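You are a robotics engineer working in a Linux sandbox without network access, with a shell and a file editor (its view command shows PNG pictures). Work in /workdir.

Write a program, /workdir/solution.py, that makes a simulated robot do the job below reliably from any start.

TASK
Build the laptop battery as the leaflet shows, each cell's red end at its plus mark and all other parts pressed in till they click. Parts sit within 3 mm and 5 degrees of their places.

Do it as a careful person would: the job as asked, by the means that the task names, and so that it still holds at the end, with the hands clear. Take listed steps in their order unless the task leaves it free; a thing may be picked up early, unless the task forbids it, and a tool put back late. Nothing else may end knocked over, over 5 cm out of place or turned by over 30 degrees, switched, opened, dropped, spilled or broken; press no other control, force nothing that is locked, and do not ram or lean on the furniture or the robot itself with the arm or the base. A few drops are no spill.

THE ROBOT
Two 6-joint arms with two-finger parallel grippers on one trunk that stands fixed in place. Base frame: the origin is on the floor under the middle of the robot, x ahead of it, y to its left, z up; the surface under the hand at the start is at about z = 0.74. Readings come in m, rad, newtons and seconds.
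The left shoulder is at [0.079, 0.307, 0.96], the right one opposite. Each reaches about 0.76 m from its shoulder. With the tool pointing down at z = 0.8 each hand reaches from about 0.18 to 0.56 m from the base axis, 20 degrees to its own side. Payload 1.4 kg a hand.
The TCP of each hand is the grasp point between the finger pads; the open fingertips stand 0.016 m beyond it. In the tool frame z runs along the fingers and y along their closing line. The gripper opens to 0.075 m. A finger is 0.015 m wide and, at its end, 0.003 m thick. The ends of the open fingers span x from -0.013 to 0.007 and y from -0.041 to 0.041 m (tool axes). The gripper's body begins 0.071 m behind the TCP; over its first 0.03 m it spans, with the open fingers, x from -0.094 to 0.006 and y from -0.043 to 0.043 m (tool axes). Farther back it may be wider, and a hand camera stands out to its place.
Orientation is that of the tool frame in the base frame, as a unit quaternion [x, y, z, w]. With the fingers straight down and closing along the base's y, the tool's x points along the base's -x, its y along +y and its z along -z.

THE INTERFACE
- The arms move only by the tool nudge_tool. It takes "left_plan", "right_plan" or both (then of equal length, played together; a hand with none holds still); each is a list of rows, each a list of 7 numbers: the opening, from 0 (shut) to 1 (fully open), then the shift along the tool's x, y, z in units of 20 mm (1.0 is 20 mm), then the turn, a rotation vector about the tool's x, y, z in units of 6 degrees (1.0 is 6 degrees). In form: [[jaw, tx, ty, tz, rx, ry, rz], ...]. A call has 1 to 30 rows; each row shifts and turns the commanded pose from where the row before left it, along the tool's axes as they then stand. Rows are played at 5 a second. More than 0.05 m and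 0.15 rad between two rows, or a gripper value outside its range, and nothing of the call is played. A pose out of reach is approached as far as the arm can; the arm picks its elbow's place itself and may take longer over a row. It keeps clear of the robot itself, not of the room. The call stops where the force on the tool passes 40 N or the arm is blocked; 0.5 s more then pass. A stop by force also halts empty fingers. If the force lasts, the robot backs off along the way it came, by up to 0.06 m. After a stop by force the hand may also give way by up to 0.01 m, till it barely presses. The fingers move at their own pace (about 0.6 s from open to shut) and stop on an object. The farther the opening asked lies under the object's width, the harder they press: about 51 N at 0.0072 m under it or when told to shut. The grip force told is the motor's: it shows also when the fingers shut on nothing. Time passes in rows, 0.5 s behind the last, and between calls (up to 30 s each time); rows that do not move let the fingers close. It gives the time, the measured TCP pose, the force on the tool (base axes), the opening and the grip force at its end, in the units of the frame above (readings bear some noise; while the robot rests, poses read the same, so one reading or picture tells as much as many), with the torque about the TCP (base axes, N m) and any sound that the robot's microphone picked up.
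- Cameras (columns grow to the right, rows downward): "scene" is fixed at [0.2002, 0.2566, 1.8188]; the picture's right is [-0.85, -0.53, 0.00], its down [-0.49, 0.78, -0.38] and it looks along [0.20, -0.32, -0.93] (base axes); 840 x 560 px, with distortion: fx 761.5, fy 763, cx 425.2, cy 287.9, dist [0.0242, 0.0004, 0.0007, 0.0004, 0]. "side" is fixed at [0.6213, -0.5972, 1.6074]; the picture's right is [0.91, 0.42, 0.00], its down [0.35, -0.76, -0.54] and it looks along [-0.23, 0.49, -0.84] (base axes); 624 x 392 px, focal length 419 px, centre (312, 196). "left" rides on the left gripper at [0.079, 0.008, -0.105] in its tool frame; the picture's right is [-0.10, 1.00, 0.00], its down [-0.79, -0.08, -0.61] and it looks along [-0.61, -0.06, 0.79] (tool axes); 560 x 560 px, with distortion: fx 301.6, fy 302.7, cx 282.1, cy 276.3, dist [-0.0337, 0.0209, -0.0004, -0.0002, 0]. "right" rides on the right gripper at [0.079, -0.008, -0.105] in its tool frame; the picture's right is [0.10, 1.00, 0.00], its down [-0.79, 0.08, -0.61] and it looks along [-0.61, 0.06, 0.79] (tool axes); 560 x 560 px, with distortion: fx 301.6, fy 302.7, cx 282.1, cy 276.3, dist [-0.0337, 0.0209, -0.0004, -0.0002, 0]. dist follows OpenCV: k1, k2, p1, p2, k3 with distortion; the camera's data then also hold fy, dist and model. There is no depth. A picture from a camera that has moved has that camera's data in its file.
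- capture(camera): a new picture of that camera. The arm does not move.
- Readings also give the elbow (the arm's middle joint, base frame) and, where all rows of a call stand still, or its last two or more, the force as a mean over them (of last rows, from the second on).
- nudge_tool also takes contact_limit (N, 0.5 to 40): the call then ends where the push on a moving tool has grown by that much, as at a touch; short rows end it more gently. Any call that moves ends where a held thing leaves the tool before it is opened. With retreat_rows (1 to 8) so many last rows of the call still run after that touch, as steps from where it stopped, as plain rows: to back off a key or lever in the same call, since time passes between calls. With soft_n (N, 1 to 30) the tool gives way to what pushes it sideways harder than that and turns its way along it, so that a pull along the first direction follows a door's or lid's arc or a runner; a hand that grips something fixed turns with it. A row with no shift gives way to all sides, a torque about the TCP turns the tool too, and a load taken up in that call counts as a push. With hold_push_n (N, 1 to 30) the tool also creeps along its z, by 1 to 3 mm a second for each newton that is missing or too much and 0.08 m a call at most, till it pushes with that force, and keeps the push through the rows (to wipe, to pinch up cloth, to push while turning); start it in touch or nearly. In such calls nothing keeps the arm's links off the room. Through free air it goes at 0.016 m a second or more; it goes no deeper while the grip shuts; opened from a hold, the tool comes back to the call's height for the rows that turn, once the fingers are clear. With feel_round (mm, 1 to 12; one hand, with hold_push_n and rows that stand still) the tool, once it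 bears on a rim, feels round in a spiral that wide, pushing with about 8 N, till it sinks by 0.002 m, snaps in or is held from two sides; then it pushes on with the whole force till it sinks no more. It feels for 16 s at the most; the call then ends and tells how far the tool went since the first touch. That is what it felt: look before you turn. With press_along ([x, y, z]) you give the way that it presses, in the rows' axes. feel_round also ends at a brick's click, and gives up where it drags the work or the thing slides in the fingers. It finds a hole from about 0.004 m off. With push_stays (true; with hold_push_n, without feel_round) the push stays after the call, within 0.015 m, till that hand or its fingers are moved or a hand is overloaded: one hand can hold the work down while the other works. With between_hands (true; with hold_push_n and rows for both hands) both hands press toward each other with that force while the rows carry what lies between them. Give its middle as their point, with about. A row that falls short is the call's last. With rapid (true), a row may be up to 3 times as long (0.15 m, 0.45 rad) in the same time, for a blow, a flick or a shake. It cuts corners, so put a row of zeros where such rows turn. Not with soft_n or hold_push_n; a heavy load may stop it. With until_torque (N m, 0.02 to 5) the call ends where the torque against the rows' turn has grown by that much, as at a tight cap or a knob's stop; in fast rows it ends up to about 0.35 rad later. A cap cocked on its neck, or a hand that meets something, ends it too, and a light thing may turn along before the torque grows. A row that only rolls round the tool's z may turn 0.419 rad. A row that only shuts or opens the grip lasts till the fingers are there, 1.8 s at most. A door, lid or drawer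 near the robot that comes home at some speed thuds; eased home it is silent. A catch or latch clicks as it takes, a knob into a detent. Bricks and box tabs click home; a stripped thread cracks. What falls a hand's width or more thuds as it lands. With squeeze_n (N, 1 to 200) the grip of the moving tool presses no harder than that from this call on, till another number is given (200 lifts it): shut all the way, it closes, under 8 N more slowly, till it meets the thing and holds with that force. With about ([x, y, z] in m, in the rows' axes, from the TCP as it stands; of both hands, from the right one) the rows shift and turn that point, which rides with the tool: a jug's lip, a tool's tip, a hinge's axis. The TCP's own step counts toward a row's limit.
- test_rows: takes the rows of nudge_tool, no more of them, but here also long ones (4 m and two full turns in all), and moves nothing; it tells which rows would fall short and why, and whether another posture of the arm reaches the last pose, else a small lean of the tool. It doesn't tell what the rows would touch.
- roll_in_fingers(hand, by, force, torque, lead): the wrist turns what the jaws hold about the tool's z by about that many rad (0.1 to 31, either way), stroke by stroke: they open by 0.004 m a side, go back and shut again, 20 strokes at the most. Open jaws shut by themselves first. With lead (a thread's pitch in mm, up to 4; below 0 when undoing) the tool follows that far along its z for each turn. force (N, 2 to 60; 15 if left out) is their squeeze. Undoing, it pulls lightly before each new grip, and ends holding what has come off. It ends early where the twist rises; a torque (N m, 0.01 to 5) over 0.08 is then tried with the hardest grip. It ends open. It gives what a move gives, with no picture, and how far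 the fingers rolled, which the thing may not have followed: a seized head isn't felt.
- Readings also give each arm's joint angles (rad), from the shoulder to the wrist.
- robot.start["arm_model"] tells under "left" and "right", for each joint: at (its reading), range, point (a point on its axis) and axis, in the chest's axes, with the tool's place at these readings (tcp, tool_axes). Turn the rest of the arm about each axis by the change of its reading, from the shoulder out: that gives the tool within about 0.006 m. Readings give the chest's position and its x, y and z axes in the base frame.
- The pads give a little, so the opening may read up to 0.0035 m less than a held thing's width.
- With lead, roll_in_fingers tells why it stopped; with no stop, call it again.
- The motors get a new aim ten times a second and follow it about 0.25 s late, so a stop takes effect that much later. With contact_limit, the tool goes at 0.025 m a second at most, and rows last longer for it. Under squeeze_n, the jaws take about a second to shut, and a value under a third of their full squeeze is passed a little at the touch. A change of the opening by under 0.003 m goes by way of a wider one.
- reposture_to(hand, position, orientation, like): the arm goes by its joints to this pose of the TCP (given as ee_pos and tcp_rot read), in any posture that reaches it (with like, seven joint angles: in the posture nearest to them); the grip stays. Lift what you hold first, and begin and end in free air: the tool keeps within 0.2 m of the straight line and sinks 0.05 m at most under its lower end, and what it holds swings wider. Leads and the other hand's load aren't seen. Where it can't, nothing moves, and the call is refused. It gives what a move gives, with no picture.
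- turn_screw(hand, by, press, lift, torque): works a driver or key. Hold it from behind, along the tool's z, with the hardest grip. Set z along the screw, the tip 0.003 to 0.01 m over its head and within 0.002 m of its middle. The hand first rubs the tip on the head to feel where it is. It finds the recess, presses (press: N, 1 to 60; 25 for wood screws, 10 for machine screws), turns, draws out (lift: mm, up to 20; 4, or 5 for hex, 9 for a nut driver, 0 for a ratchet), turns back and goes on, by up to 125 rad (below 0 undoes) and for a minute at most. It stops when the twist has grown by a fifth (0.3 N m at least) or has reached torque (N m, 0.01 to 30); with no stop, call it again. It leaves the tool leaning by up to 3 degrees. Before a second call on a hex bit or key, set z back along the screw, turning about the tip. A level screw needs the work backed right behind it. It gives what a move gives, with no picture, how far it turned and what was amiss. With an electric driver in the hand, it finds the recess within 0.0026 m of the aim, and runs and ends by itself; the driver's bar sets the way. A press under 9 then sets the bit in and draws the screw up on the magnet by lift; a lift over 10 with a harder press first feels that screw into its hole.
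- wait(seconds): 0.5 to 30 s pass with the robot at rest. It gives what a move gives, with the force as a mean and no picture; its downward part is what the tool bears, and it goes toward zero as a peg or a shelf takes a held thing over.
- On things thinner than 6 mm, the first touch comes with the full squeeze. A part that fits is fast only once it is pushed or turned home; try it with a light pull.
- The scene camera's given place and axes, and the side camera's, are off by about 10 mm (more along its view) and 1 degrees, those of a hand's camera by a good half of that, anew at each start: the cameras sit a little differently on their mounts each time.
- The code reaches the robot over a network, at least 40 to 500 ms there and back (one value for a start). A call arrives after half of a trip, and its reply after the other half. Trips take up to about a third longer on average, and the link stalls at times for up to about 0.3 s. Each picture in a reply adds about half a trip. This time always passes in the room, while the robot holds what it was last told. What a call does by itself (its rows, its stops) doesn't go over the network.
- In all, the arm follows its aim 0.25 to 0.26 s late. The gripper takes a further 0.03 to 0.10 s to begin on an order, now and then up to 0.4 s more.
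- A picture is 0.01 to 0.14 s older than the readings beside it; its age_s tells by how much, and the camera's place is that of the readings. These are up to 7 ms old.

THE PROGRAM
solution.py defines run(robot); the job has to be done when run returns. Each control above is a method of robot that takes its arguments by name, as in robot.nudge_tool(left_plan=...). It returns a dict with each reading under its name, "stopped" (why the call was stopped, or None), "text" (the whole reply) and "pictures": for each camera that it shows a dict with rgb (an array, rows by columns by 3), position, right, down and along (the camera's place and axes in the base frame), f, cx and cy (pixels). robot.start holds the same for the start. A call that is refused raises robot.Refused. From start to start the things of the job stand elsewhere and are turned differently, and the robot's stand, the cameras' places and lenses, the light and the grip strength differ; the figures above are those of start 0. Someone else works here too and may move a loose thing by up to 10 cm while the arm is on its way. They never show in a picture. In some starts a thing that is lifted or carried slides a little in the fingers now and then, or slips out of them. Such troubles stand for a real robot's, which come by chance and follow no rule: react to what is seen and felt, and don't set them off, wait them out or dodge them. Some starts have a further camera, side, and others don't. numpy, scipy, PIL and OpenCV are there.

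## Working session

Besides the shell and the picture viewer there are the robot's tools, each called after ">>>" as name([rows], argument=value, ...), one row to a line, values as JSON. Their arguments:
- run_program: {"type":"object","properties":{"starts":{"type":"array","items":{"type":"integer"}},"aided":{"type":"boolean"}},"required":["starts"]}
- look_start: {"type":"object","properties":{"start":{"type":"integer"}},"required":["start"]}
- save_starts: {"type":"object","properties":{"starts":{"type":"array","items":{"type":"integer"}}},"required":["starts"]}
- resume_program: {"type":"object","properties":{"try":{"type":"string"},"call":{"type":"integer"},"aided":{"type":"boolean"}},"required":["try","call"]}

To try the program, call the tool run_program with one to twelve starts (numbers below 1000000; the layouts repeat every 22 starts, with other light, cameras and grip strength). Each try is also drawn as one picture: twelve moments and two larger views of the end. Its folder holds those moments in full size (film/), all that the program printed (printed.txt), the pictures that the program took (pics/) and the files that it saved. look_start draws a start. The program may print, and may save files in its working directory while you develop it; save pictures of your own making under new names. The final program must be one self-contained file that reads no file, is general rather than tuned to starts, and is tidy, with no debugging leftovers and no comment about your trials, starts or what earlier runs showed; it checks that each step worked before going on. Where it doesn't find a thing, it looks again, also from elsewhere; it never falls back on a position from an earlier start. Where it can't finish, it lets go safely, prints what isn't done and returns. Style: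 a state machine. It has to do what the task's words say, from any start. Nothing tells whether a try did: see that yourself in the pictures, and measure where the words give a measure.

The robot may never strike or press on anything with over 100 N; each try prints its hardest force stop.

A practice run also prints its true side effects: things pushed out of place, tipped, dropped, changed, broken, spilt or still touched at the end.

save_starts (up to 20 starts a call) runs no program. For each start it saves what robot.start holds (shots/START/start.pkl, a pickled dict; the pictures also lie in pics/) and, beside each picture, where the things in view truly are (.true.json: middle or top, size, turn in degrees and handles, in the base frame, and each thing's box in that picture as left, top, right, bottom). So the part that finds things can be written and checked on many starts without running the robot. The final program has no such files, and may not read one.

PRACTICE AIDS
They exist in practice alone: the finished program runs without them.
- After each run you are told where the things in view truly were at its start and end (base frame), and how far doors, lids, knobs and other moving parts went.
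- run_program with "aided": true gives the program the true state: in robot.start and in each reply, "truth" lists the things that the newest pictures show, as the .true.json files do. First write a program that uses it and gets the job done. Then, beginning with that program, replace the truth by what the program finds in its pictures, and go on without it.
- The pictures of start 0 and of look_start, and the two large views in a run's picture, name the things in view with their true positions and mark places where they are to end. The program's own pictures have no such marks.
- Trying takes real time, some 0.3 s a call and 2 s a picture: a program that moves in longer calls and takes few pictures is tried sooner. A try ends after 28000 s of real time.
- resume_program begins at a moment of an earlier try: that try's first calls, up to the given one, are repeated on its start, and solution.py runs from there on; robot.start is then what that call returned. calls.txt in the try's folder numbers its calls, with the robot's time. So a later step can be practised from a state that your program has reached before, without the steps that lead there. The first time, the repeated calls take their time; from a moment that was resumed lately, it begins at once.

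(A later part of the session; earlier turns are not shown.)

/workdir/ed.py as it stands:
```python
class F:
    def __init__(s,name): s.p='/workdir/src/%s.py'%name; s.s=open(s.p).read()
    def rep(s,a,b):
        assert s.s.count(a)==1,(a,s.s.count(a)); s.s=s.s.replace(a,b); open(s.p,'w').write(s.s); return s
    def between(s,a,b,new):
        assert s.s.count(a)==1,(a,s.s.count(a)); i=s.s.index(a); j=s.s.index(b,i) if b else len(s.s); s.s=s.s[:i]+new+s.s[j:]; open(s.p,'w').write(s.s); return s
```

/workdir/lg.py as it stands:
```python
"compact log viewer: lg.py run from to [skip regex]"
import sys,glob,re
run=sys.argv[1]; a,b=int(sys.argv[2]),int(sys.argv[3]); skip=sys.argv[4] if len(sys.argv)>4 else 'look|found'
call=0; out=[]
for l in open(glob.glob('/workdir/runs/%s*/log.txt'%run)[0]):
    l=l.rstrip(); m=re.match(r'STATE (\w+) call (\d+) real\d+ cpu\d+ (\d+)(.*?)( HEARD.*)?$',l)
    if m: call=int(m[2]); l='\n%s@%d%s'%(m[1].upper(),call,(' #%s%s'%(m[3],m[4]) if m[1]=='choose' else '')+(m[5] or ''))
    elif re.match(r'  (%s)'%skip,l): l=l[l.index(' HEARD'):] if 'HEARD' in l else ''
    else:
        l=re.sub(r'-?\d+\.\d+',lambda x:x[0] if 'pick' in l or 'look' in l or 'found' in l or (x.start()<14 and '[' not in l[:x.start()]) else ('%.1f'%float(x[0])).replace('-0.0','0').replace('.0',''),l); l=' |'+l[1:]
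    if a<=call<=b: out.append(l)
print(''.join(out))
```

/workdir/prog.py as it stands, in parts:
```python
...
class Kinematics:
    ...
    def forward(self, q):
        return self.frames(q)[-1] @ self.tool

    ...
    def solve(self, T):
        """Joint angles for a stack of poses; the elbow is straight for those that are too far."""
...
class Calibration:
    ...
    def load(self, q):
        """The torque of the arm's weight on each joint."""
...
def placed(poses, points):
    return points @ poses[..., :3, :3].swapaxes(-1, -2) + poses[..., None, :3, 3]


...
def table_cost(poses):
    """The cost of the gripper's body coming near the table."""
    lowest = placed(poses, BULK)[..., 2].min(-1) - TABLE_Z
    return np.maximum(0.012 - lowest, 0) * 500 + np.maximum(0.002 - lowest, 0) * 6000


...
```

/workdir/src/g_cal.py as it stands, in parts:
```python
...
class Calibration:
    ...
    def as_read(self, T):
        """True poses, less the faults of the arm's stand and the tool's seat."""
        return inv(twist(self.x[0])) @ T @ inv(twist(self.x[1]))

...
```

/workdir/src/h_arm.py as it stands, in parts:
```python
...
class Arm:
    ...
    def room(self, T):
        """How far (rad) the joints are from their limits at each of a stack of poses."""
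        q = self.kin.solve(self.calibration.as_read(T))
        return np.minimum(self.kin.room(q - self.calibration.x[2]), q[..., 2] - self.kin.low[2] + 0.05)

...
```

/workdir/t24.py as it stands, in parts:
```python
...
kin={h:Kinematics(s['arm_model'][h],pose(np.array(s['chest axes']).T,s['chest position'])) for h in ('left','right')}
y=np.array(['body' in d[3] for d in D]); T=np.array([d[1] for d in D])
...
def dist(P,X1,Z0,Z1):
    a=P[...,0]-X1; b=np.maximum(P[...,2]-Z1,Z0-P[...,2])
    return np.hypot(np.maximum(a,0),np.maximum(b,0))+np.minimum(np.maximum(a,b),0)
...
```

```bash
cd /workdir; export OMP_NUM_THREADS=1; cat > t25.py <<'E'
exec(open('t24.py').read().split('groups=')[0])
keep=~((T[:,0,3]<0.27)&(abs(T[:,1,3])>0.1)&(T[:,2,3]>0.85)); y=y[keep]; T=T[keep]; D=[d for d,k in zip(D,keep) if k]
# free symmetric point pairs
x0=np.array([[-0.094,0.045,-0.06],[0.006,0.045,-0.06],[-0.094,0.08,-0.1],[0.006,0.08,-0.1],[0.108,0.03,-0.115],[0.09,0.03,-0.09],[-0.01,0.04,0.016],[-0.06,0.04,-0.03]])
def margins(x,T=T):
    P=x[:-3].reshape(-1,3); P=np.vstack([P,P*[1,-1,1]]); return dist(placed(T,P),x[-3],0,x[-2])-x[-1]
xx=np.r_[x0.ravel(),0.16,0.858,0.005]
def loss(x,w):
    m=-w*np.log(np.exp(-margins(x)/w).sum(1)); return np.logaddexp(0,np.where(y,m,-m)/w).sum()+2e3*((x-xx)**2).sum()
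x=xx
for w in (0.006,0.002,0.001): r=minimize(loss,x,args=(w,),method='L-BFGS-B',options=dict(maxiter=80)); x=r.x
print(r.fun,(x[:-3].reshape(-1,3)*1e3).round(),x[-3:]); M=margins(x); m=M.min(1)
print('wrong',((m<0)!=y).sum(),len(y),'hit max',np.sort(m[y])[-8:],'free min',np.sort(m[~y])[:8]); print(collections.Counter((M.argmin(1)%len(x0))[y&(m>-0.02)].tolist()))
for h,q in (('right',[1.143,0.581,1.703,0.447,2.14,1.019]),('left',[0.75,0.124,2.501,0.01,1.655,0.188]),('left',[1.061,0.326,2.101,0.227,2.192,0.904]),('left',[1.152,0.684,1.545,0.913,1.447,-0.18]),('right',[1.051,0.405,2.046,0.771,1.494,-0.457]),('right',[0.836,0.059,2.548,0.274,1.115,-0.84]),('left',[1.272,1.072,0.86,1.086,1.518,-1.698])):
    U=kin[h].forward(np.array(q)); print(U[:3,3],(margins(x,U[None])[0].reshape(2,-1).min(0)*1e3).round())
E
time python t25.py
```

```text
[-0.044   0.     -0.1663]
79.03622298886222 [[ -91.   59.  -66.]
 [   3.   55.  -46.]
 [ -90.   64.  -94.]
 [   4.   80. -104.]
 [  89.   18. -129.]
 [  36.   25.  -88.]
 [   4.   44.    2.]
 [ -40.   52.  -22.]] [0.1468 0.8543 0.0186]
wrong 10 1221 hit max [-0.0008 -0.0005  0.0002  0.0004  0.0013  0.0015  0.0056  0.0161] free min [-0.0266 -0.005  -0.0023 -0.0005  0.0005  0.0006  0.0009  0.0014]
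Counter({6: 51, 1: 26, 4: 20, 7: 17, 0: 15, 5: 9, 2: 7, 3: 1})
[0.3044 0.0959 0.8418] [191. 108. 185.  90.  12.  62. 136. 158.]
[0.2869 0.0962 0.8074] [143.  71. 139.  49.   6.  46.  97. 116.]
[ 0.3121 -0.0106  0.8489] [194. 114. 187.  92.   9.  66. 145. 164.]
[ 0.2003 -0.0471  0.8221] [31.  2. 56. 62. 82. 47. -9. -3.]
[ 0.1986 -0.0712  0.8146] [ 11.  -7.  38.  54.  84.  44. -11. -14.]
[ 0.1916 -0.0891  0.8059] [ 41. -19.  64.  28.  45.  23. -17. -24.]
[ 0.2514 -0.2038  0.8159] [  5.  81.  31.  92. 190. 126.  82.  38.]/workdir/t25.py:9: RuntimeWarning: overflow encountered in exp
  m=-w*np.log(np.exp(-margins(x)/w).sum(1)); return np.logaddexp(0,np.where(y,m,-m)/w).sum()+2e3*((x-xx)**2).sum()
scipy/optimize/_numdiff.py:686: RuntimeWarning: invalid value encountered in subtract
  df = [f_eval - f0 for f_eval in f_evals]

real	0m7.230s
user	0m5.814s
sys	0m1.404s
```

```bash
cd /workdir; export OMP_NUM_THREADS=1; python - <<'E'
import pickle,numpy as np
for s in range(0,40,3):
    d=pickle.load(open('shots/%d/start.pkl'%s,'rb')); print(s,d['chest position'],d['chest axes'][0],end=' | ')
E
cat src/f_table.py; sed -n 1,100p src/a_base.py
```

```text
0 [-0.0001, -0.0001, 0.96] [1.0, -0.0004, 0.0] | 3 [-0.0, -0.0, 0.9599] [1.0, -0.0004, 0.0] | 6 [0.0001, -0.0002, 0.9599] [1.0, -0.0004, 0.0] | 9 [0.0001, -0.0, 0.9599] [1.0, -0.0004, 0.0] | 12 [-0.0, -0.0001, 0.9599] [1.0, -0.0004, 0.0] | 15 [0.0, -0.0, 0.9599] [1.0, -0.0004, 0.0] | 18 [0.0002, -0.0001, 0.96] [1.0, 0.0, 0.0] | 21 [0.0, 0.0001, 0.9599] [1.0, -0.0004, 0.0] | 24 [-0.0002, 0.0, 0.9599] [1.0, -0.0004, 0.0] | 27 [-0.0, 0.0, 0.9601] [1.0, -0.0004, 0.0] | 30 [0.0, -0.0002, 0.9599] [1.0, -0.0004, 0.0] | 33 [0.0, -0.0, 0.9601] [1.0, -0.0004, 0.0] | 36 [0.0, 0.0001, 0.96] [1.0, 0.0, 0.0] | 39 [0.0001, -0.0001, 0.9601] [1.0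, -0.0004, 0.0] | 

def covered(parts, places, margin):
    """Which places on the table lie under one of the parts, or within the margin of it."""
    hits = [(abs((places - part.pose[:2, 3]) @ part.pose[:2, :3]) < part.kind.size / 2 + margin).all(-1) for part in parts]
    return np.any(hits, 0) if hits else np.zeros(places.shape[:-1], bool)


class Table:
    """Maps of what stays put: the mat, the low racks on it, and how high other things may stand."""

    CELL, RACK = 4 * MM, 4 * MM

    def __init__(self, views, jig):
        self.grid = area_grid(self.CELL)
        self.in_jig = apply(inv(jig), np.dstack([self.grid, 0 * self.grid[..., 0]]))[..., :2]
        colours = [likeness(cv2.blur(view.tone, (3, 3)), COLOURS["mat"], 0.1) for view in views]
        bare = self.opened(mosaic(views, colours, self.grid, TABLE_Z) > 0.25, 0.03)
        label = cv2.connectedComponents(np.uint8(self.grown(bare, 0.05)))[1]
        extent = self.in_jig[bare & (label == np.bincount(label[bare]).argmax())]
        self.mat = ((self.in_jig >= extent.min(0)) & (self.in_jig <= extent.max(0))).all(2)
        self.jig = (abs(self.in_jig - (0.005, 0)) < (0.041, 0.148)).all(2)
        self.beyond = self.in_jig[..., 0] < extent[:, 0].min() - 0.025
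        self.grounds = []
        for view in views:
            pixels = np.stack(np.meshgrid(np.arange(2, view.width, 4), np.arange(2, view.height, 4)), -1)
            floor = apply(inv(jig), view.on_plane(pixels, TABLE_Z))[..., 0] < extent[:, 0].min() - 0.015
            self.grounds.append(plain_ground(view) | cv2.resize(np.uint8(floor), (view.width, view.height)))
        self.bulky = self.jig | self.grown(self.opened(self.blocked(views, 0.0), 0.04), 0.004)
        pale = [np.float32((colour < 0.25) & (view.tone.min(2) > 9.5)) for view, colour in zip(views, colours)]
        pale = mosaic(views, pale, self.grid, TABLE_Z) > 0.5
        self.racks = self.opened(~self.grown(~self.grown(pale & self.mat & ~self.jig, 0.012), 0.012), 0.036)
        self.clutter, self.heights, self.near_heights = self.bulky, np.zeros(self.mat.shape), np.zeros(self.mat.shape)

    def disc(self, radius):
        return cv2.getStructuringElement(cv2.MORPH_ELLIPSE, (2 * round(radius / self.CELL) + 1,) * 2)

    def grown(self, image, radius):
        return cv2.dilate(np.float32(image), self.disc(radius)).astype(image.dtype)

    def opened(self, mask, width):
        return cv2.morphologyEx(np.uint8(mask), cv2.MORPH_OPEN, self.disc(width / 2)) > 0

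    def at(self, image, P):
        index = np.round((np.asarray(P)[..., :2] - self.grid[0, 0]) / self.CELL).astype(int)
        return image[np.clip(index[..., 0], 0, image.shape[0] - 1), np.clip(index[..., 1], 0, image.shape[1] - 1)]

    def blocked(self, views, height):
        """Where no view sees through to plain ground at that height."""
        free, seen = False, False
        for view, ground in zip(views, self.grounds):
            top, ok = from_above(view, self.grid, TABLE_Z + height, ground)
            free, seen = free | ok & (top > 0), seen | ok
        return seen & ~free

    def carve(self, views, bodies):
        """Work out the heights of all things but these bodies."""
        for view, ground in zip(views, self.grounds):
            for shape, T in bodies:
                corners = apply(T, shape.corners + np.sign(shape.corners - shape.corners.mean(0)) * 5 * MM)
                if (apply(inv(view.T), corners)[:, 2] > 0.05).all():
                    cv2.fillConvexPoly(ground, cv2.convexHull(np.int32(view.project(corners))), 1)
        self.clutter = self.blocked(views, 0.0)
        solid = self.opened(self.clutter & ~self.mat, 0.01)
        self.racks &= ~self.opened(self.clutter, 0.036)
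        for height in np.arange(0.005, 0.16, 0.01):
            solid &= self.blocked(views, height)
            self.heights[solid] = height + 0.005
        self.heights, self.near_heights = self.grown(self.heights, 0.006), self.grown(self.heights, 0.018)
        self.grounds = None

    def resting(self, kind, T):
        """T, at the height at which a part lies there."""
        along = apply(T, np.linspace(-0.4, 0.4, 5)[:, None] * [kind.size[0], 0, 0])
        raised = 0 if kind is LID else self.RACK * min(1.0, self.at(self.racks, along).mean() / 0.7)
        return pose(T[:3, :3], (*T[:2, 3], TABLE_Z + raised + abs(T[2, :3]) @ kind.size / 2))
import math
import time

import cv2
import numpy as np
from scipy.optimize import least_squares
from scipy.spatial.transform import Rotation

MM = 0.001
DEGREE = math.pi / 180
UP = np.array([0.0, 0.0, 1.0])


# ---------------------------------------------------------------- geometry

def unit(v):
    v = np.asarray(v, float)
    return v / np.linalg.norm(v, axis=-1, keepdims=True)


def rot(vec):
    return cv2.Rodrigues(np.asarray(vec, float).reshape(3, 1))[0]


def rotvec(R):
    return Rotation.from_matrix(R).as_rotvec()


def rot_z(a):
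    return rot([0.0, 0.0, a])


def pose(R=None, p=(0.0, 0.0, 0.0)):
    """A pose, or a stack of poses, from rotations and places."""
    R = np.eye(3) if R is None else R
    T = np.zeros(np.broadcast_shapes(R.shape[:-2], np.shape(p)[:-1]) + (4, 4))
    T[..., :3, :3], T[..., :3, 3], T[..., 3, 3] = R, p, 1
    return T


def pointing(yaw, pitch=0.0, lean=0.0):
    """The tool's orientation, from degrees: pitch swings its tip along the way of yaw, lean along its closing line."""
    angles = np.stack(np.broadcast_arrays(yaw, np.negative(pitch), lean), -1)
    return Rotation.from_euler("ZYX", angles, degrees=True).as_matrix() * [-1, 1, -1]


def choices(*values):
    """All combinations of some values, as one array for each."""
    return [grid.ravel() for grid in np.meshgrid(*values, indexing="ij")]


def inv(T):
    return pose(T[:3, :3].T, -T[:3, :3].T @ T[:3, 3])


def apply(T, P):
    return np.asarray(P, float) @ T[:3, :3].T + T[:3, 3]


def shifted(T, d):
    return pose(T[..., :3, :3], T[..., :3, 3] + np.asarray(d, float))


def twist(x):
    return pose(rot(x[3:]), x[:3])


def untwist(T):
    return np.r_[T[:3, 3], rotvec(T[:3, :3])]


def doubt(*sizes):
    """The covariance of a pose from three deviations in mm and three in degrees."""
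    return np.diag((np.array(sizes, float) * ([MM] * 3 + [DEGREE] * 3)) ** 2)


def carry(T):
    """The matrix that takes a small motion (shift, turn) from the frame T into the frame that T is given in."""
    R, out = T[:3, :3], np.zeros((6, 6))
    out[:3, :3] = out[3:, 3:] = R
    out[:3, 3:] = np.cross(T[:3, 3], R.T).T
    return out


def yaw_of(T):
    return math.atan2(T[1, 0], T[0, 0])


def wrap(a, period=2 * math.pi):
    return (a + period / 2) % period - period / 2


def gap(A, B):
    """Distance and angle between two poses."""
    return np.linalg.norm(A[:3, 3] - B[:3, 3]), np.linalg.norm(rotvec(A[:3, :3].T @ B[:3, :3]))


def blend(A, B, s):
    turn = rotvec(A[:3, :3].T @ B[:3, :3])
    return pose(A[:3, :3] @ rot(s * turn), A[:3, 3] + s * (B[:3, 3] - A[:3, 3]))
```

```bash
cd /workdir; cat src/f_see.py
```

```text
# ---------------------------------------------------------------- finding things

TABLE_Z = 0.74
TRAY_FLOOR = 9.4 * MM
AREA = (0.10, 0.86, -0.62, 0.62)


def area_grid(cell):
    xs, ys = np.arange(AREA[0], AREA[1], cell), np.arange(AREA[2], AREA[3], cell)
    return np.stack(np.meshgrid(xs, ys, indexing="ij"), -1)


def from_above(view, grid, z, image=None):
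    """The picture laid on the level z, and where it shows that level."""
    C = apply(inv(view.T), np.concatenate([grid, np.full(grid.shape[:-1] + (1,), z)], -1))
    uv = view.pixels(C).astype(np.float32)
    ok = (C[..., 2] > 0.03) & (abs(C[..., :2]).max(-1) < 1.1 * C[..., 2]) & view.clear(uv)
    return cv2.remap(view.tone if image is None else image, uv[..., 0], uv[..., 1], cv2.INTER_LINEAR), ok


def find_tray(view, tilt):
    """The tray's likeliest pose in a picture whose camera may be tilted by some degrees; the share of edges that match."""
    cell, z = 2.5 * MM, TABLE_Z + TRAY_FLOOR
    grid = area_grid(cell)
    top, ok = from_above(view, grid, z, cv2.GaussianBlur(view.tone, (0, 0), 0.8))
    top[~ok] = np.sqrt(COLOURS["mat"])
    span = np.arange(-62, 63) * cell
    eye = np.array([0.0, 0.0, 5.0])
    spots = np.stack(np.meshgrid(span, span, [0.0], indexing="ij"), -1).reshape(-1, 3)
    depth, solid, _ = TRAY_IN_JIG.cast(eye, spots - eye)
    drawn = np.sqrt(np.where(np.isfinite(depth)[:, None], TRAY_IN_JIG.colours[solid], COLOURS["mat"])).astype(np.float32)
    drawn = cv2.GaussianBlur(drawn.reshape(125, 125, 3), (0, 0), 0.8)
    inner = (abs(spots - (0.005, 0, 0)) <= (0.046, 0.154, 1)).all(1).reshape(125, 125).astype(np.float32)

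    def contrast(image):
        return image - cv2.GaussianBlur(image, (0, 0), 5)

    top, drawn = contrast(top), contrast(drawn) * inner[..., None]
    energy, scored = (top ** 2).sum(2), []
    for degrees in range(0, 180, 4):
        turn = cv2.getRotationMatrix2D((62, 62), degrees, 1)
        pattern, window = cv2.warpAffine(drawn, turn, (125, 125)), cv2.warpAffine(inner, turn, (125, 125))
        score = cv2.matchTemplate(top, pattern, cv2.TM_CCORR) / np.sqrt(cv2.matchTemplate(energy, window, cv2.TM_CCORR) + 500)
        i, j = np.unravel_index(score.argmax(), score.shape)
        scored.append((score[i, j], degrees, grid[i + 62, j + 62]))
    peaks, fits = [], []
    for _, degrees, at in sorted(scored, key=lambda s: -s[0]):
        if len(peaks) < 3 and all(np.linalg.norm(at - other) > 0.03 for other in peaks):
            peaks.append(at)
            for flip in (0, math.pi):
                R = rot_z(math.radians(degrees) + flip)
                T = pose(R, np.r_[at, z] + (R[:, 0] * -0.01 if flip else 0))
                for reaches in ([8, 6], [6, 3, 2]):
                    T = fit_motion(view, [(TRAY_IN_JIG, T)], [], T, doubt(8, 8, 8, tilt, tilt, 3), reaches)[0] @ T
                share = fit_motion(view, [(TRAY_IN_JIG, T)], [], T, doubt(1, 1, 1, 0.2, 0.2, 0.2), [2])[1]
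                fits.append((share * min(1.0, 1.5 * view.clear(view.project(apply(T, TRAY.points))).mean()), T))
    share, T = max(fits, key=lambda f: f[0])
    return T, share


def colour_balance(view, jig):
    """The factors that bring the mat round the jig to its usual colour."""
    x, y = choices(np.arange(-0.065, 0.08, 0.005), np.arange(-0.17, 0.171, 0.005))
    ring = np.c_[x, y, 0 * x - TRAY_FLOOR][abs(x - 0.005) > 0.05]
    uv = view.project(apply(jig, ring))
    u, v = np.round(uv[view.clear(uv)]).astype(int).T
    return COLOURS["mat"] / (np.median(view.tone[v, u], 0) ** 2 - 4) if len(u) > 30 else np.full(3, np.nan)


def likeness(tone, colour, leeway=0.2):
    """How well tones go with a colour in light that may be stronger or weaker, from 0 to 1."""
    ratio = np.log((tone * tone + 10) / (np.asarray(colour, np.float32) + 14))
    bright = ratio.mean(-1)
    return np.exp(-0.5 * (((ratio - bright[..., None]) ** 2).sum(-1) / leeway ** 2 + (bright / 0.35) ** 2))


def plain_ground(view):
    """The pixels that show the mat or the bare table beside it."""
    if view.plain is None:
        soft = cv2.GaussianBlur(view.tone, (0, 0), 1.3)
        slope = np.linalg.norm(np.dstack([cv2.Sobel(soft, -1, 1, 0), cv2.Sobel(soft, -1, 0, 1)]), axis=2) / 8
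        smooth = cv2.erode(np.uint8((slope < 0.2) & ~view.hidden), np.ones((3, 3), np.uint8))
        _, label, stats, _ = cv2.connectedComponentsWithStats(smooth, connectivity=4)
        mat = likeness(soft, COLOURS["mat"], 0.1) > 0.25
        beside = cv2.dilate(cv2.erode(np.uint8(mat), np.ones((7, 7), np.uint8)), np.ones((25, 25), np.uint8)) > 0
        ground = np.zeros(label.shape, np.uint8)
        for k in np.nonzero(stats[1:, cv2.CC_STAT_AREA] > 400)[0] + 1:
            patch = label == k
            colour = np.median(view.tone[patch], 0) ** 2
            pale, warm = colour.min() > 0.65 * colour.max() and colour.mean() > 130, colour[0] > 1.08 * colour[2]
            if mat[patch].mean() > 0.5 or pale and ((beside & patch).sum() > 60 or warm) and patch.sum() > 1000:
                ground[patch] = 1
        view.plain = cv2.dilate(ground, np.ones((7, 7), np.uint8))
    return view.plain


def vantage_worth(view, P):
    """How steeply and from how near a view looks at points."""
    ray = view.T[:3, 3] - P
    return ray[..., 2] ** 6 / (ray * ray).sum(-1) ** 4


def mosaic(views, images, grid, z):
    """Grey images of the views, laid together on the level z."""
    total, weights, P = 0, 1e-6, np.dstack([grid, np.full(grid.shape[:2], z)])
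    for view, image in zip(views, images):
        top, ok = from_above(view, grid, z, image)
        weight = ok * vantage_worth(view, P)
        total, weights = total + top * weight, weights + weight
    return (total / weights).astype(np.float32)


def agreement(view, shape, T, others=()):
    """How well a shape at T explains the colours inside its outline, and how sharp that outline is on all sides."""
    uv = view.project(apply(T, shape.corners))
    low, high = uv.min(0) - 6, uv.max(0) + 6
    step = max(1.0, (high - low).max() / 120)
    uv = np.stack(np.meshgrid(*[np.arange(a, b, step) for a, b in zip(low, high)]), -1).astype(np.float32)
    sights = view.sights(uv.reshape(-1, 2))
    depth, face, colour = (a.reshape(uv.shape[:2] + a.shape[1:]) for a in cast(view, [(shape, T)], sights))
    clear = view.clear(uv) & (depth <= cast(view, list(others), sights)[0].reshape(depth.shape))
    body = cv2.GaussianBlur(np.float32(face >= 0), (0, 0), 1.2)
    shown, rim = clear & (face >= 0), clear & (abs(body - 0.5) < 0.2)
    if min(shown.sum(), rim.sum()) < 10:
        return 0.0

    def tones(at):
        return cv2.remap(view.tone, *at.astype(np.float32).T[:, :, None], cv2.INTER_LINEAR)[:, 0]

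    outward = -unit(np.stack(np.gradient(body)[::-1], -1)[rim] + 1e-9)
    profile = np.array([tones(uv[rim] + k * outward) for k in range(-3, 4)])
    drawn = np.where((face >= 0)[..., None], np.sqrt(colour + 4), np.median(profile[-1], 0)).astype(np.float32)
    drawn, seen = cv2.GaussianBlur(drawn, (0, 0), 0.9 / step)[shown], tones(uv[shown])
    miss = seen - drawn * np.clip((seen * drawn).sum() / (drawn ** 2).sum(), 0.78, 1.18)
    miss = np.linalg.norm(miss - 0.5 * miss.mean(1, keepdims=True), axis=1).mean()
    sharp = np.minimum(np.linalg.norm(profile[3:] - profile[:-3], axis=2).max(0) / 1.2, 1)
    along = unit(np.diff(view.project(apply(T, [(-MM, 0, 0), (MM, 0, 0)])), axis=0)[0])
    sector = np.round(np.angle((outward @ [1, 1j]) / complex(*along)) / (math.pi / 2)) % 4
    closed = sorted(np.median(sharp[sector == k]) if (sector == k).sum() > 2 else 0.7 for k in range(4))
    return float(np.mean(closed[:2]) * closed[0] ** 0.3 * math.exp(-0.5 * (miss / 1.4) ** 2))


def likely_spots(shape, rest, views, count, allowed):
    """Poses on the table at which something of the shape's size and colour stands out."""
    length, width, height = abs(rest) @ shape.size
    cell = max(2 * MM, width / 12)
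    grid, images = area_grid(cell), []
    for view in views:
        image, tone = np.zeros(view.tone.shape[:2], np.float32), view.tone[plain_ground(view) == 0]
        like = np.maximum(*(likeness(tone, shape.colours[0] * shade) for shade in (1, SIDE_SHADE)))
        image[plain_ground(view) == 0] = like * (1 - likeness(tone, COLOURS["mat"], 0.07))
        images.append(image)
    top = mosaic(views, images, grid, TABLE_Z + 0.7 * height)
    span = np.arange(-round(0.6 * length / cell) - 8, round(0.6 * length / cell) + 9) * cell
    yaws, scores = np.arange(0, 180, 180 / max(8, length / 0.004)) * DEGREE, []
    for yaw in yaws:
        local = np.stack(np.meshgrid(span, span, indexing="ij"), -1) @ rot_z(yaw)[:2, :2]
        beyond = abs(local) - (length / 2, max(width / 2, 5 * MM))
        masks = [np.clip(0.5 - beyond.max(2) / cell, 0, 1)]
        masks += [(abs(beyond[..., k] - 10 * MM) < 4 * MM) & (beyond[..., 1 - k] < MM) & (s * local[..., k] > 0)
                  for k in (0, 1) for s in (-1, 1)]
        inside, *sides = (cv2.filter2D(top, -1, mask / mask.sum()) for mask in masks)
        scores.append(inside - 0.6 * np.max(sides, 0) - 0.6 * np.mean(sides, 0))
    scores, spots = np.array(scores).reshape(len(yaws), -1), []
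    places = grid.reshape(-1, 2)
    best = scores.max(0) * allowed(places)
    while len(spots) < count and best.max() > 0.05:
        k = best.argmax()
        R = rot_z(yaws[scores[:, k].argmax()])
        spots.append(pose(R @ rest, (*places[k], TABLE_Z + height / 2)))
        best[(abs((places - places[k]) @ R[:2, :2]) < (0.7 * length, 0.6 * width + 6 * MM)).all(1)] = 0
    return spots


def match_part(view, kind, T, reach, turns):
    """The pose within reach of T, turned by one of some angles, whose drawing is most like the picture."""
    middle = view.project(T[:3, 3])
    pixel = gap(view.T, T)[0] / view.focal[0]
    step = max(1.0, kind.size[0] / 50 / pixel)
    half, slack = int(0.6 * np.linalg.norm(kind.size) / pixel / step) + 2, int(reach / pixel / step) + 1
    span = np.arange(-half - slack, half + slack + 1) * step
    uv = (middle + np.stack(np.meshgrid(span, span), -1)).astype(np.float32)
    seen, ground = (cv2.remap(image, uv[..., 0], uv[..., 1], cv2.INTER_LINEAR) for image in (view.tone, view.ground))
    clear = np.float32(view.clear(uv))
    standing = clear * np.minimum(((seen - ground) ** 2).sum(2), 16)
    layers = clear[..., None] * np.dstack([(seen * seen).sum(2), -2 * seen, clear])
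    sights, best = view.sights(uv[slack:-slack, slack:-slack].reshape(-1, 2)), (-np.inf, T)
    for turn in turns:
        U = pose(rot_z(turn * DEGREE) @ T[:3, :3], T[:3, 3])
        _, face, colour = cast(view, [(kind.shape, U)], sights)
        body = np.float32(face >= 0).reshape(2 * half + 1, -1)
        drawn = cv2.GaussianBlur(np.float32(np.sqrt(colour + 4)).reshape(*body.shape, 3) * body[..., None], (3, 3), 0.8)
        drawn *= (body / (cv2.GaussianBlur(body, (3, 3), 0.8) + 1e-6))[..., None]
        pattern = np.dstack([body, drawn, (drawn * drawn).sum(2)])
        miss = sum(cv2.matchTemplate(layers[..., k], pattern[..., k], cv2.TM_CCORR) for k in range(5))
        score = (cv2.matchTemplate(standing, body, cv2.TM_CCORR) - 0.5 * miss) / max(body.sum(), 1)
        row, column = np.unravel_index(score.argmax(), score.shape)
        if score.max() > best[0]:
            best = score.max(), pose(U[:3, :3], view.on_plane(uv[half + row, half + column], T[2, 3]))
    return best[1]


def fit_part(view, kind, T, others=()):
    """How sure it is that a picture shows a part near T, and its pose."""
    M, share, _ = fit_motion(view, [(kind.shape, T)], list(others), pose(None, T[:3, 3]), doubt(3, 3, 1, 1, 1, 6), [6, 3, 2])
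    return share * agreement(view, kind.shape, M @ T, others), M @ T


def best_views(views, shape, T):
    """The views that show a shape at T well, the best first."""
    showing = [(vantage_worth(view, T[:3, 3]) * view.clear(view.project(apply(T, shape.points[::4]))).mean() ** 6, view)
               for view in views]
    return [view for worth, view in sorted(showing, key=lambda s: -s[0]) if worth > 0.15]


def find_parts(kind, views, count, allowed, rest=np.eye(3)):
    """Where parts of a kind seem to lie, each with how sure that is, the surest first."""
    turns = np.arange(0, 180, 15) if kind.size[0] < 0.035 else np.array([-6, 0, 6])
    turns, rough, found = np.r_[turns, turns + 180] if kind.directed else turns, [], []
    for T in likely_spots(kind.shape, rest, views, count + int(0.5 / kind.size[0]), allowed):
        for view in best_views(views, kind.shape, T)[:2]:
            rough.append((*fit_part(view, kind, match_part(view, kind, T, 8 * MM, turns)), view))
            if rough[-1][0] > 0.5:
                break
    for sure, T, first in sorted(rough, key=lambda fit: -fit[0])[:count + 6]:
        if allowed(T[:2, 3]) and all(gap(T, other)[0] > 12 * MM for _, other in found):
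            more = [fit_part(view, kind, match_part(view, kind, T, 5 * MM, [0]))[0]
                    for view in best_views(views, kind.shape, T)[:4] if view is not first]
            found.append((np.mean(sorted([sure] + more)[-3:]), pose(rot_z(yaw_of(T @ pose(rest.T))) @ rest, T[:3, 3])))
    return sorted(found, key=lambda f: -f[0])
```

```bash
cd /workdir; export OMP_NUM_THREADS=1; python - <<'E'
from ed import F
F('k_plan').rep('''def placed(poses, points):
    return points @ poses[..., :3, :3].swapaxes(-1, -2) + poses[..., None, :3, 3]


''','').rep('''        height, cost = P[..., 2] - TABLE_Z, table_cost(poses) + 500 * np.maximum(0.13 - P[..., 0].min(-1), 0)
''','''        near_beam = np.maximum(0.02 - beam_gap(fingers), 0)
        height, cost = P[..., 2] - TABLE_Z, table_cost(poses) + 400 * near_beam + 20000 * np.maximum(near_beam - 0.014, 0)
''')
F('a_base').rep('''def shifted(T, d):''','''def placed(poses, points):
    return points @ poses[..., :3, :3].swapaxes(-1, -2) + poses[..., None, :3, 3]


def shifted(T, d):''')
F('h_arm').rep('''class Jolt(Exception):''','''BEAM_FRONT, BEAM_TOP, BEAM_MARGIN = 0.147, 0.854, 0.019
HULL = MM * np.array([(x, side * y, z) for side in (-1, 1)
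                      for x, y, z in ((-91, 59, -66), (3, 50, -66), (-90, 64, -94), (4, 80, -104), (89, 18, -129))])


def beam_gap(P):
    """How much nearer sets of points (the last axis but one) may come to the beam that carries the arms."""
    return np.hypot(np.maximum(P[..., 0] - BEAM_FRONT, 0), np.maximum(P[..., 2] - BEAM_TOP, 0)).min(-1) - BEAM_MARGIN


class Jolt(Exception):''').rep('''        """How far (rad) the joints are from their limits at each of a stack of poses."""
        q = self.kin.solve(self.calibration.as_read(T))
        return np.minimum(self.kin.room(q - self.calibration.x[2]), q[..., 2] - self.kin.low[2] + 0.05)
''','''        """How far the joints are from their limits (rad), or the gripper from the beam (dm), at each of a stack of poses."""
        T = self.calibration.as_read(T)
        q = self.kin.solve(T)
        return np.min([self.kin.room(q - self.calibration.x[2]), q[..., 2] - self.kin.low[2] + 0.05,
                       10 * beam_gap(placed(T, HULL)) - 0.03], 0)
''')
F('m_job').rep("1000 * max(-arm.room(np.array(ends)).min(), 0)","1000 * max(-arm.room(way).min(), 0)")
E
cat src/g_cal.py; python lg.py 035_start7 0 60 'look' | cut -c1-900; python lg.py 035_start11 0 60 'look' | cut -c1-900
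```

```text
# ---------------------------------------------------------------- what the readings do not tell

class Estimate:
    """One Kalman filter for all that the hand cameras measure: both arms' faults and where things lie."""

    def __init__(self):
        self.x, self.P = np.zeros(0), np.zeros((0, 0))

    def add(self, deviations):
        old = len(self.x)
        self.x = np.r_[self.x, np.zeros(len(deviations))]
        self.P = np.pad(self.P, (0, len(deviations))) + np.diag(np.r_[np.zeros(old), deviations] ** 2)
        return slice(old, len(self.x))

    def share(self, spans, covariance):
        """Let several groups of values be off by one and the same amount."""
        for a in spans:
            for b in spans:
                self.P[a.start:a.start + 6, b.start:b.start + 6] += covariance

    def fade(self, span, keep, deviations):
        """Keep that share of some values, and let them vary by the deviations anew."""
        self.x[span] *= keep
        self.P[span] *= keep
        self.P[:, span] *= keep
        self.P[span, span] += np.diag(np.asarray(deviations) ** 2)

    def expect(self, arm, mark, noise):
        """How the mark's pose in the tool's frame changes with the values, and its covariance."""
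        arm.calibration.arrive(arm.q)
        H = np.zeros((6, len(self.x)))
        H[:, arm.calibration.span] = -arm.calibration.slope(arm.q, arm.side)
        H[:, mark.span] = carry(inv(arm.pose) @ pose(None, mark.pose[:3, 3]))[:, [0, 1, 5]]
        return H, H @ self.P @ H.T + Calibration.NOISE + noise

    def take(self, arm, mark, seen, information, noise=0):
        """Take in that the mark is seen at this pose in the tool's frame."""
        start = self.x.copy()
        for _ in range(3):
            H, S = self.expect(arm, mark, noise)
            miss = untwist(seen @ inv(mark.pose) @ arm.pose) + H @ (self.x - start)
            self.x = start + self.P @ H.T @ np.linalg.solve(S, miss)
        self.P = self.P - self.P @ H.T @ information @ np.linalg.solve(np.eye(6) + S @ information, H @ self.P)
        self.P = (self.P + self.P.T) / 2

    def observe(self, arm, view, mark, shapes, others, noise, least):
        """Fit shapes (posed in the mark's frame) to a hand's picture; take the result in if enough edges match."""
        tool, body, S = arm.pose, mark.pose, self.expect(arm, mark, noise)[1]
        view.T = tool @ arm.mount
        to_body = carry(inv(body) @ tool)
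        pixels = view.focal[0] * math.sqrt(np.trace((to_body @ S @ to_body.T)[:2, :2])) / gap(view.T, body)[0]
        reaches = [r for r in (24, 12, 6) if r < 6 * pixels + 3] + [3, 2]
        M, share, information = fit_motion(view, [(s, body @ T) for s, T in shapes], others, tool, S, reaches)
        if share >= least:
            self.take(arm, mark, inv(tool) @ M @ body, information, noise)
            view.T = arm.pose @ arm.mount
        return share


class Mark:
    """A thing that lies flat, in the filter: its shift and turn on its support."""

    def __init__(self, estimate):
        self.estimate, self.span, self.start = estimate, estimate.add(np.zeros(3)), np.eye(4)

    @property
    def pose(self):
        x, y, turn = self.estimate.x[self.span]
        return pose(rot_z(turn) @ self.start[:3, :3], self.start[:3, 3] + (x, y, 0))

    def put(self, T, shift, turn):
        self.start = T.copy()
        self.estimate.fade(self.span, 0.0, (shift, shift, turn))

    def loosen(self, shift, turn):
        self.estimate.fade(self.span, 1.0, (shift, shift, turn))


class Calibration:
    """Where the tool truly is at given joint readings.

    The rows of its values: the arm's stand, the tool's seat, and for each joint an offset, the sag under weight,
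    the backlash, a scale error, and a remainder that holds only near the present posture."""

    PRIOR = np.array([[3, 3, 3, 4, 4, 5], [1.5, 1.5, 1.5, 8, 8, 8], [15, 25, 25, 35, 35, 35],
                      [0.1, 2, 3, 15, 20, 1], [2, 2, 2, 2, 2, 2], [8, 8, 8, 8, 8, 8], [1, 1, 1.2, 2, 2, 2]]) * 1e-3
    MASSES = ((1, 1.2), (2, 1.0), (3, 0.45), (5, 0.9))
    NOISE = doubt(0.25, 0.25, 0.25, 0.1, 0.1, 0.1)

    def __init__(self, kinematics, estimate):
        self.kin = k = kinematics
        self.estimate, self.span = estimate, estimate.add(self.PRIOR.ravel())
        self.x[4] = -0.001
        self.centres = [(k.points[1] + k.points[2]) / 2, (k.points[2] + k.points[3]) / 2, k.points[4],
                        apply(k.tool, (-0.04, 0, -0.11))]
        self.usual_load = self.load(k.at)
        self.last = k.at

    @property
    def x(self):
        return self.estimate.x[self.span].reshape(7, 6)

    def load(self, q):
        """The torque of the arm's weight on each joint."""
        frames = np.array(self.kin.frames(q))
        axes = np.einsum("jab,jb->ja", frames[:, :3, :3], self.kin.axes)
        points = np.einsum("jab,jb->ja", frames[:, :3, :3], self.kin.points) + frames[:, :3, 3]
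        torque = np.zeros(6)
        for (link, mass), centre in zip(self.MASSES, self.centres):
            lever = apply(frames[link], centre) - points
            torque[:link + 1] += 9.81 * mass * (lever[:, 0] * axes[:, 1] - lever[:, 1] * axes[:, 0])[:link + 1]
        return torque

    def nearness(self, q):
        return math.exp(-np.linalg.norm(q - self.last) / 0.6)

    def factors(self, q, side):
        return np.array([np.ones(6), self.load(q) - self.usual_load, side, q - self.kin.at, np.full(6, self.nearness(q))])

    def true_pose(self, q, side):
        x = self.x
        return twist(x[0]) @ self.kin.forward(q + (x[2:] * self.factors(q, side)).sum(0)) @ twist(x[1])

    def as_read(self, T):
        """True poses, less the faults of the arm's stand and the tool's seat."""
        return inv(twist(self.x[0])) @ T @ inv(twist(self.x[1]))

    def readings(self, T, side):
        """The joint readings at which the tool truly is at T."""
        true = self.kin.inverse(self.as_read(T))
        q = true - self.x[2]
        for _ in range(2):
            q = true - (self.x[2:] * self.factors(q, side)).sum(0)
        return q

    def slope(self, q, side):
        """How the tool's pose (in its own axes) changes with each fault."""
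        factors = self.factors(q, side)
        true = q + (self.x[2:] * factors).sum(0)
        T = self.kin.forward(true)
        J = np.kron(np.eye(2), T[:3, :3].T) @ self.kin.jacobian(true)
        return np.hstack([carry(inv(T)), np.eye(6)] + [J * f for f in factors])

    def arrive(self, q):
        """Let the local remainder fade with the way travelled."""
        keep = self.nearness(q)
        self.estimate.fade(slice(self.span.stop - 6, self.span.stop), keep, math.sqrt(1 - keep ** 2) * self.PRIOR[6])
        self.last = q

SURVEY@0 | tray right 0.953 [0.5 -0.1 0.7] 0 | tray left 0.928 [0.5 -0.1 0.7] -0.1 | views | found lid [0.851 0.615 -0.084 1.000] [0.006 0.546 -0.168 1.000] [0.004 0.748 -0.124 1.000] | found contact plate [0.867 0.436 -0.034 1.000] [0.810 0.371 -0.173 1.000] [0.724 0.336 -0.359 1.000] [0.644 0.749 -0.356 1.000] [0.340 0.497 -0.587 1.000] [0.154 0.492 -0.573 1.000] | found protection board [0.827 0.331 -0.037 1.000] [0.111 0.507 -0.530 1.000] [0.090 0.350 0.128 1.000] | found connector block [0.785 0.425 -0.292 1.000] [0.273 0.453 0.182 1.000] [0.148 0.616 0.176 1.000] | found charge gauge [0.758 0.326 -0.290 1.000] [0.107 0.485 -0.449 1.000] [0.079 0.343 -0.515 1.000] | found heat sensor [0.753 0.365 0.057 1.000] [0.226 0.488 -0.575 1.000] | found cell [0.740 0.344 0.115 1.000] [0.729 0.426 0.178 1.000] [0.699 0.475 0.109 1.000] [0.679 0.508 0.173 1.000] [0.610 0.559 0.113 1.000] [0.607

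SURVEY@0 | tray right 0.875 [0.5 0 0.8] 0 | tray left 0.817 [0.5 0 0.8] 0 | views | found lid [0.836 0.645 0.021 1.000] [0.012 0.593 0.090 1.000] [0.009 0.575 0.090 1.000] | found contact plate [0.812 0.422 -0.178 1.000] [0.786 0.570 -0.096 1.000] [0.698 0.470 -0.247 1.000] [0.619 0.728 -0.153 1.000] [0.133 0.532 -0.495 1.000] [0.021 0.467 -0.500 1.000] | found protection board [0.138 0.441 0.100 1.000] [0.112 0.618 0.244 1.000] [0.080 0.456 0.225 1.000] | found connector block [0.676 0.433 -0.319 1.000] [0.091 0.578 0.265 1.000] [0.079 0.535 -0.358 1.000] | found charge gauge [0.824 0.573 -0.220 1.000] [0.088 0.370 -0.442 1.000] [0.074 0.515 -0.361 1.000] | found heat sensor [0.786 0.419 -0.102 1.000] | found cell [0.746 0.446 0.209 1.000] [0.741 0.433 0.099 1.000] [0.716 0.623 0.230 1.000] [0.712 0.363 0.042 1.000] [0.697 0.518 0.194 1.000] [0.659 0.560 0.217 1.000] [0.133 0.388 0.342 
```

```bash
cd /workdir; export OMP_NUM_THREADS=1; cat t10.py; cat pics.py; python - <<'E'
import cv2,glob,numpy as np
ims=[]
for s,(x,y) in ((7,(0,0)),(11,(0,0))):
    im=cv2.imread('runs/035_start%d/film.png'%s); ims.append(im[600:,:])
cv2.imwrite('v/a.png',np.vstack(ims))
E
```

```text
exec(open('dev.py').read())
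import os
class Fake:
    def __init__(s,n): s.start=pickle.load(open('shots/%d/start.pkl'%n,'rb'))
def offline(s):
    job=Job(Fake(s)); d=survey(s); job.jig.put(d['jig'],0,0); job.tray.put(d['jig'],0,0); views=d['views']
    f='/tmp/off%d.pkl'%s
    if os.path.exists(f):
        job.table,loose=pickle.load(open(f,'rb')); job.loose=[Part(ALLK[k],T) for k,T in loose]; return job
    job.table=Table(views,job.jig.pose); kinds=[x.kind for x in job.seats]
    job.table.racks&=~covered(job.spot_parts(LID,views,1,LID.rests),job.table.grid,0.005)
    for k in dict.fromkeys(k for k in kinds if k is not LID): job.spot_parts(k,views,kinds.count(k),k.rests[:1])
    job.table.carve(views,[(p.kind.shape,p.pose) for p in job.loose])
    pickle.dump((job.table,[(ALLK.index(p.kind),p.pose) for p in job.loose]),open(f,'wb')); return job
if __name__=='__main__':
  for s in map(int,sys.argv[1:]):
    job=offline(s); print('start',s,job.jig.pose[:2,3],np.degrees(yaw_of(job.jig.pose)))
    while job.seats:
        job.ear.snaps=99; t0=time.time(); st=job.choose(); p=job.pick
        if p is None: print('  none',job.seats[0].kind.name); job.tick_off(); continue
        T=p.part.pose@p.grip
        print('  %-9s %5s cost %5.1f %s at %s tilt %2.0f toolyaw %4.0f open %.1f/%.1f along %3.0f  %.1fs'%(p.part.kind.name[-9:],p.arm.hand,p.cost,'direct' if p.direct else 'STAGED',p.part.pose[:2,3].round(3),np.degrees(np.arccos(-T[2,2])),np.degrees(np.arctan2(T[1,1],T[0,1]))-90,p.opening*1e3,p.width*1e3,apply(p.grip,[.001,0,.013])[0]*1e3,time.time()-t0))
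        job.arm=p.arm; job.loose.remove(p.part)
        if p.direct: job.tick_off()
        else:
            t0=time.time(); spot=free_spot(p,p.grip,job.seats[0],job.arms,job.tray.pose,job.around())
            print('     spot',None if spot is None else (spot[:2,3].round(3),round(np.degrees(yaw_of(spot)))),'%.1fs'%(time.time()-t0))
            if spot is None or job.tries>3: job.tick_off()
            else: p.part.pose=spot; job.loose.append(p.part)
"pics.py run from to [scale]: contact sheet of captured pictures"
exec(open('dev.py').read())
ims=[]; sc=float(sys.argv[4]) if len(sys.argv)>4 else 0.59
for i,(n,kw,r) in enumerate(records(sys.argv[1])):
    if i>int(sys.argv[3]): break
    if n=='capture' and int(sys.argv[2])<=i:
        im=cv2.resize(r['pictures'][kw['camera']]['rgb'][:430],None,fx=sc,fy=sc,interpolation=cv2.INTER_AREA); cv2.putText(im,'%d %s'%(i,kw['camera']),(5,15),0,0.5,(255,255,0),2); ims.append(im)
print(len(ims)); sheet(ims[:16],1330//ims[0].shape[1])
```

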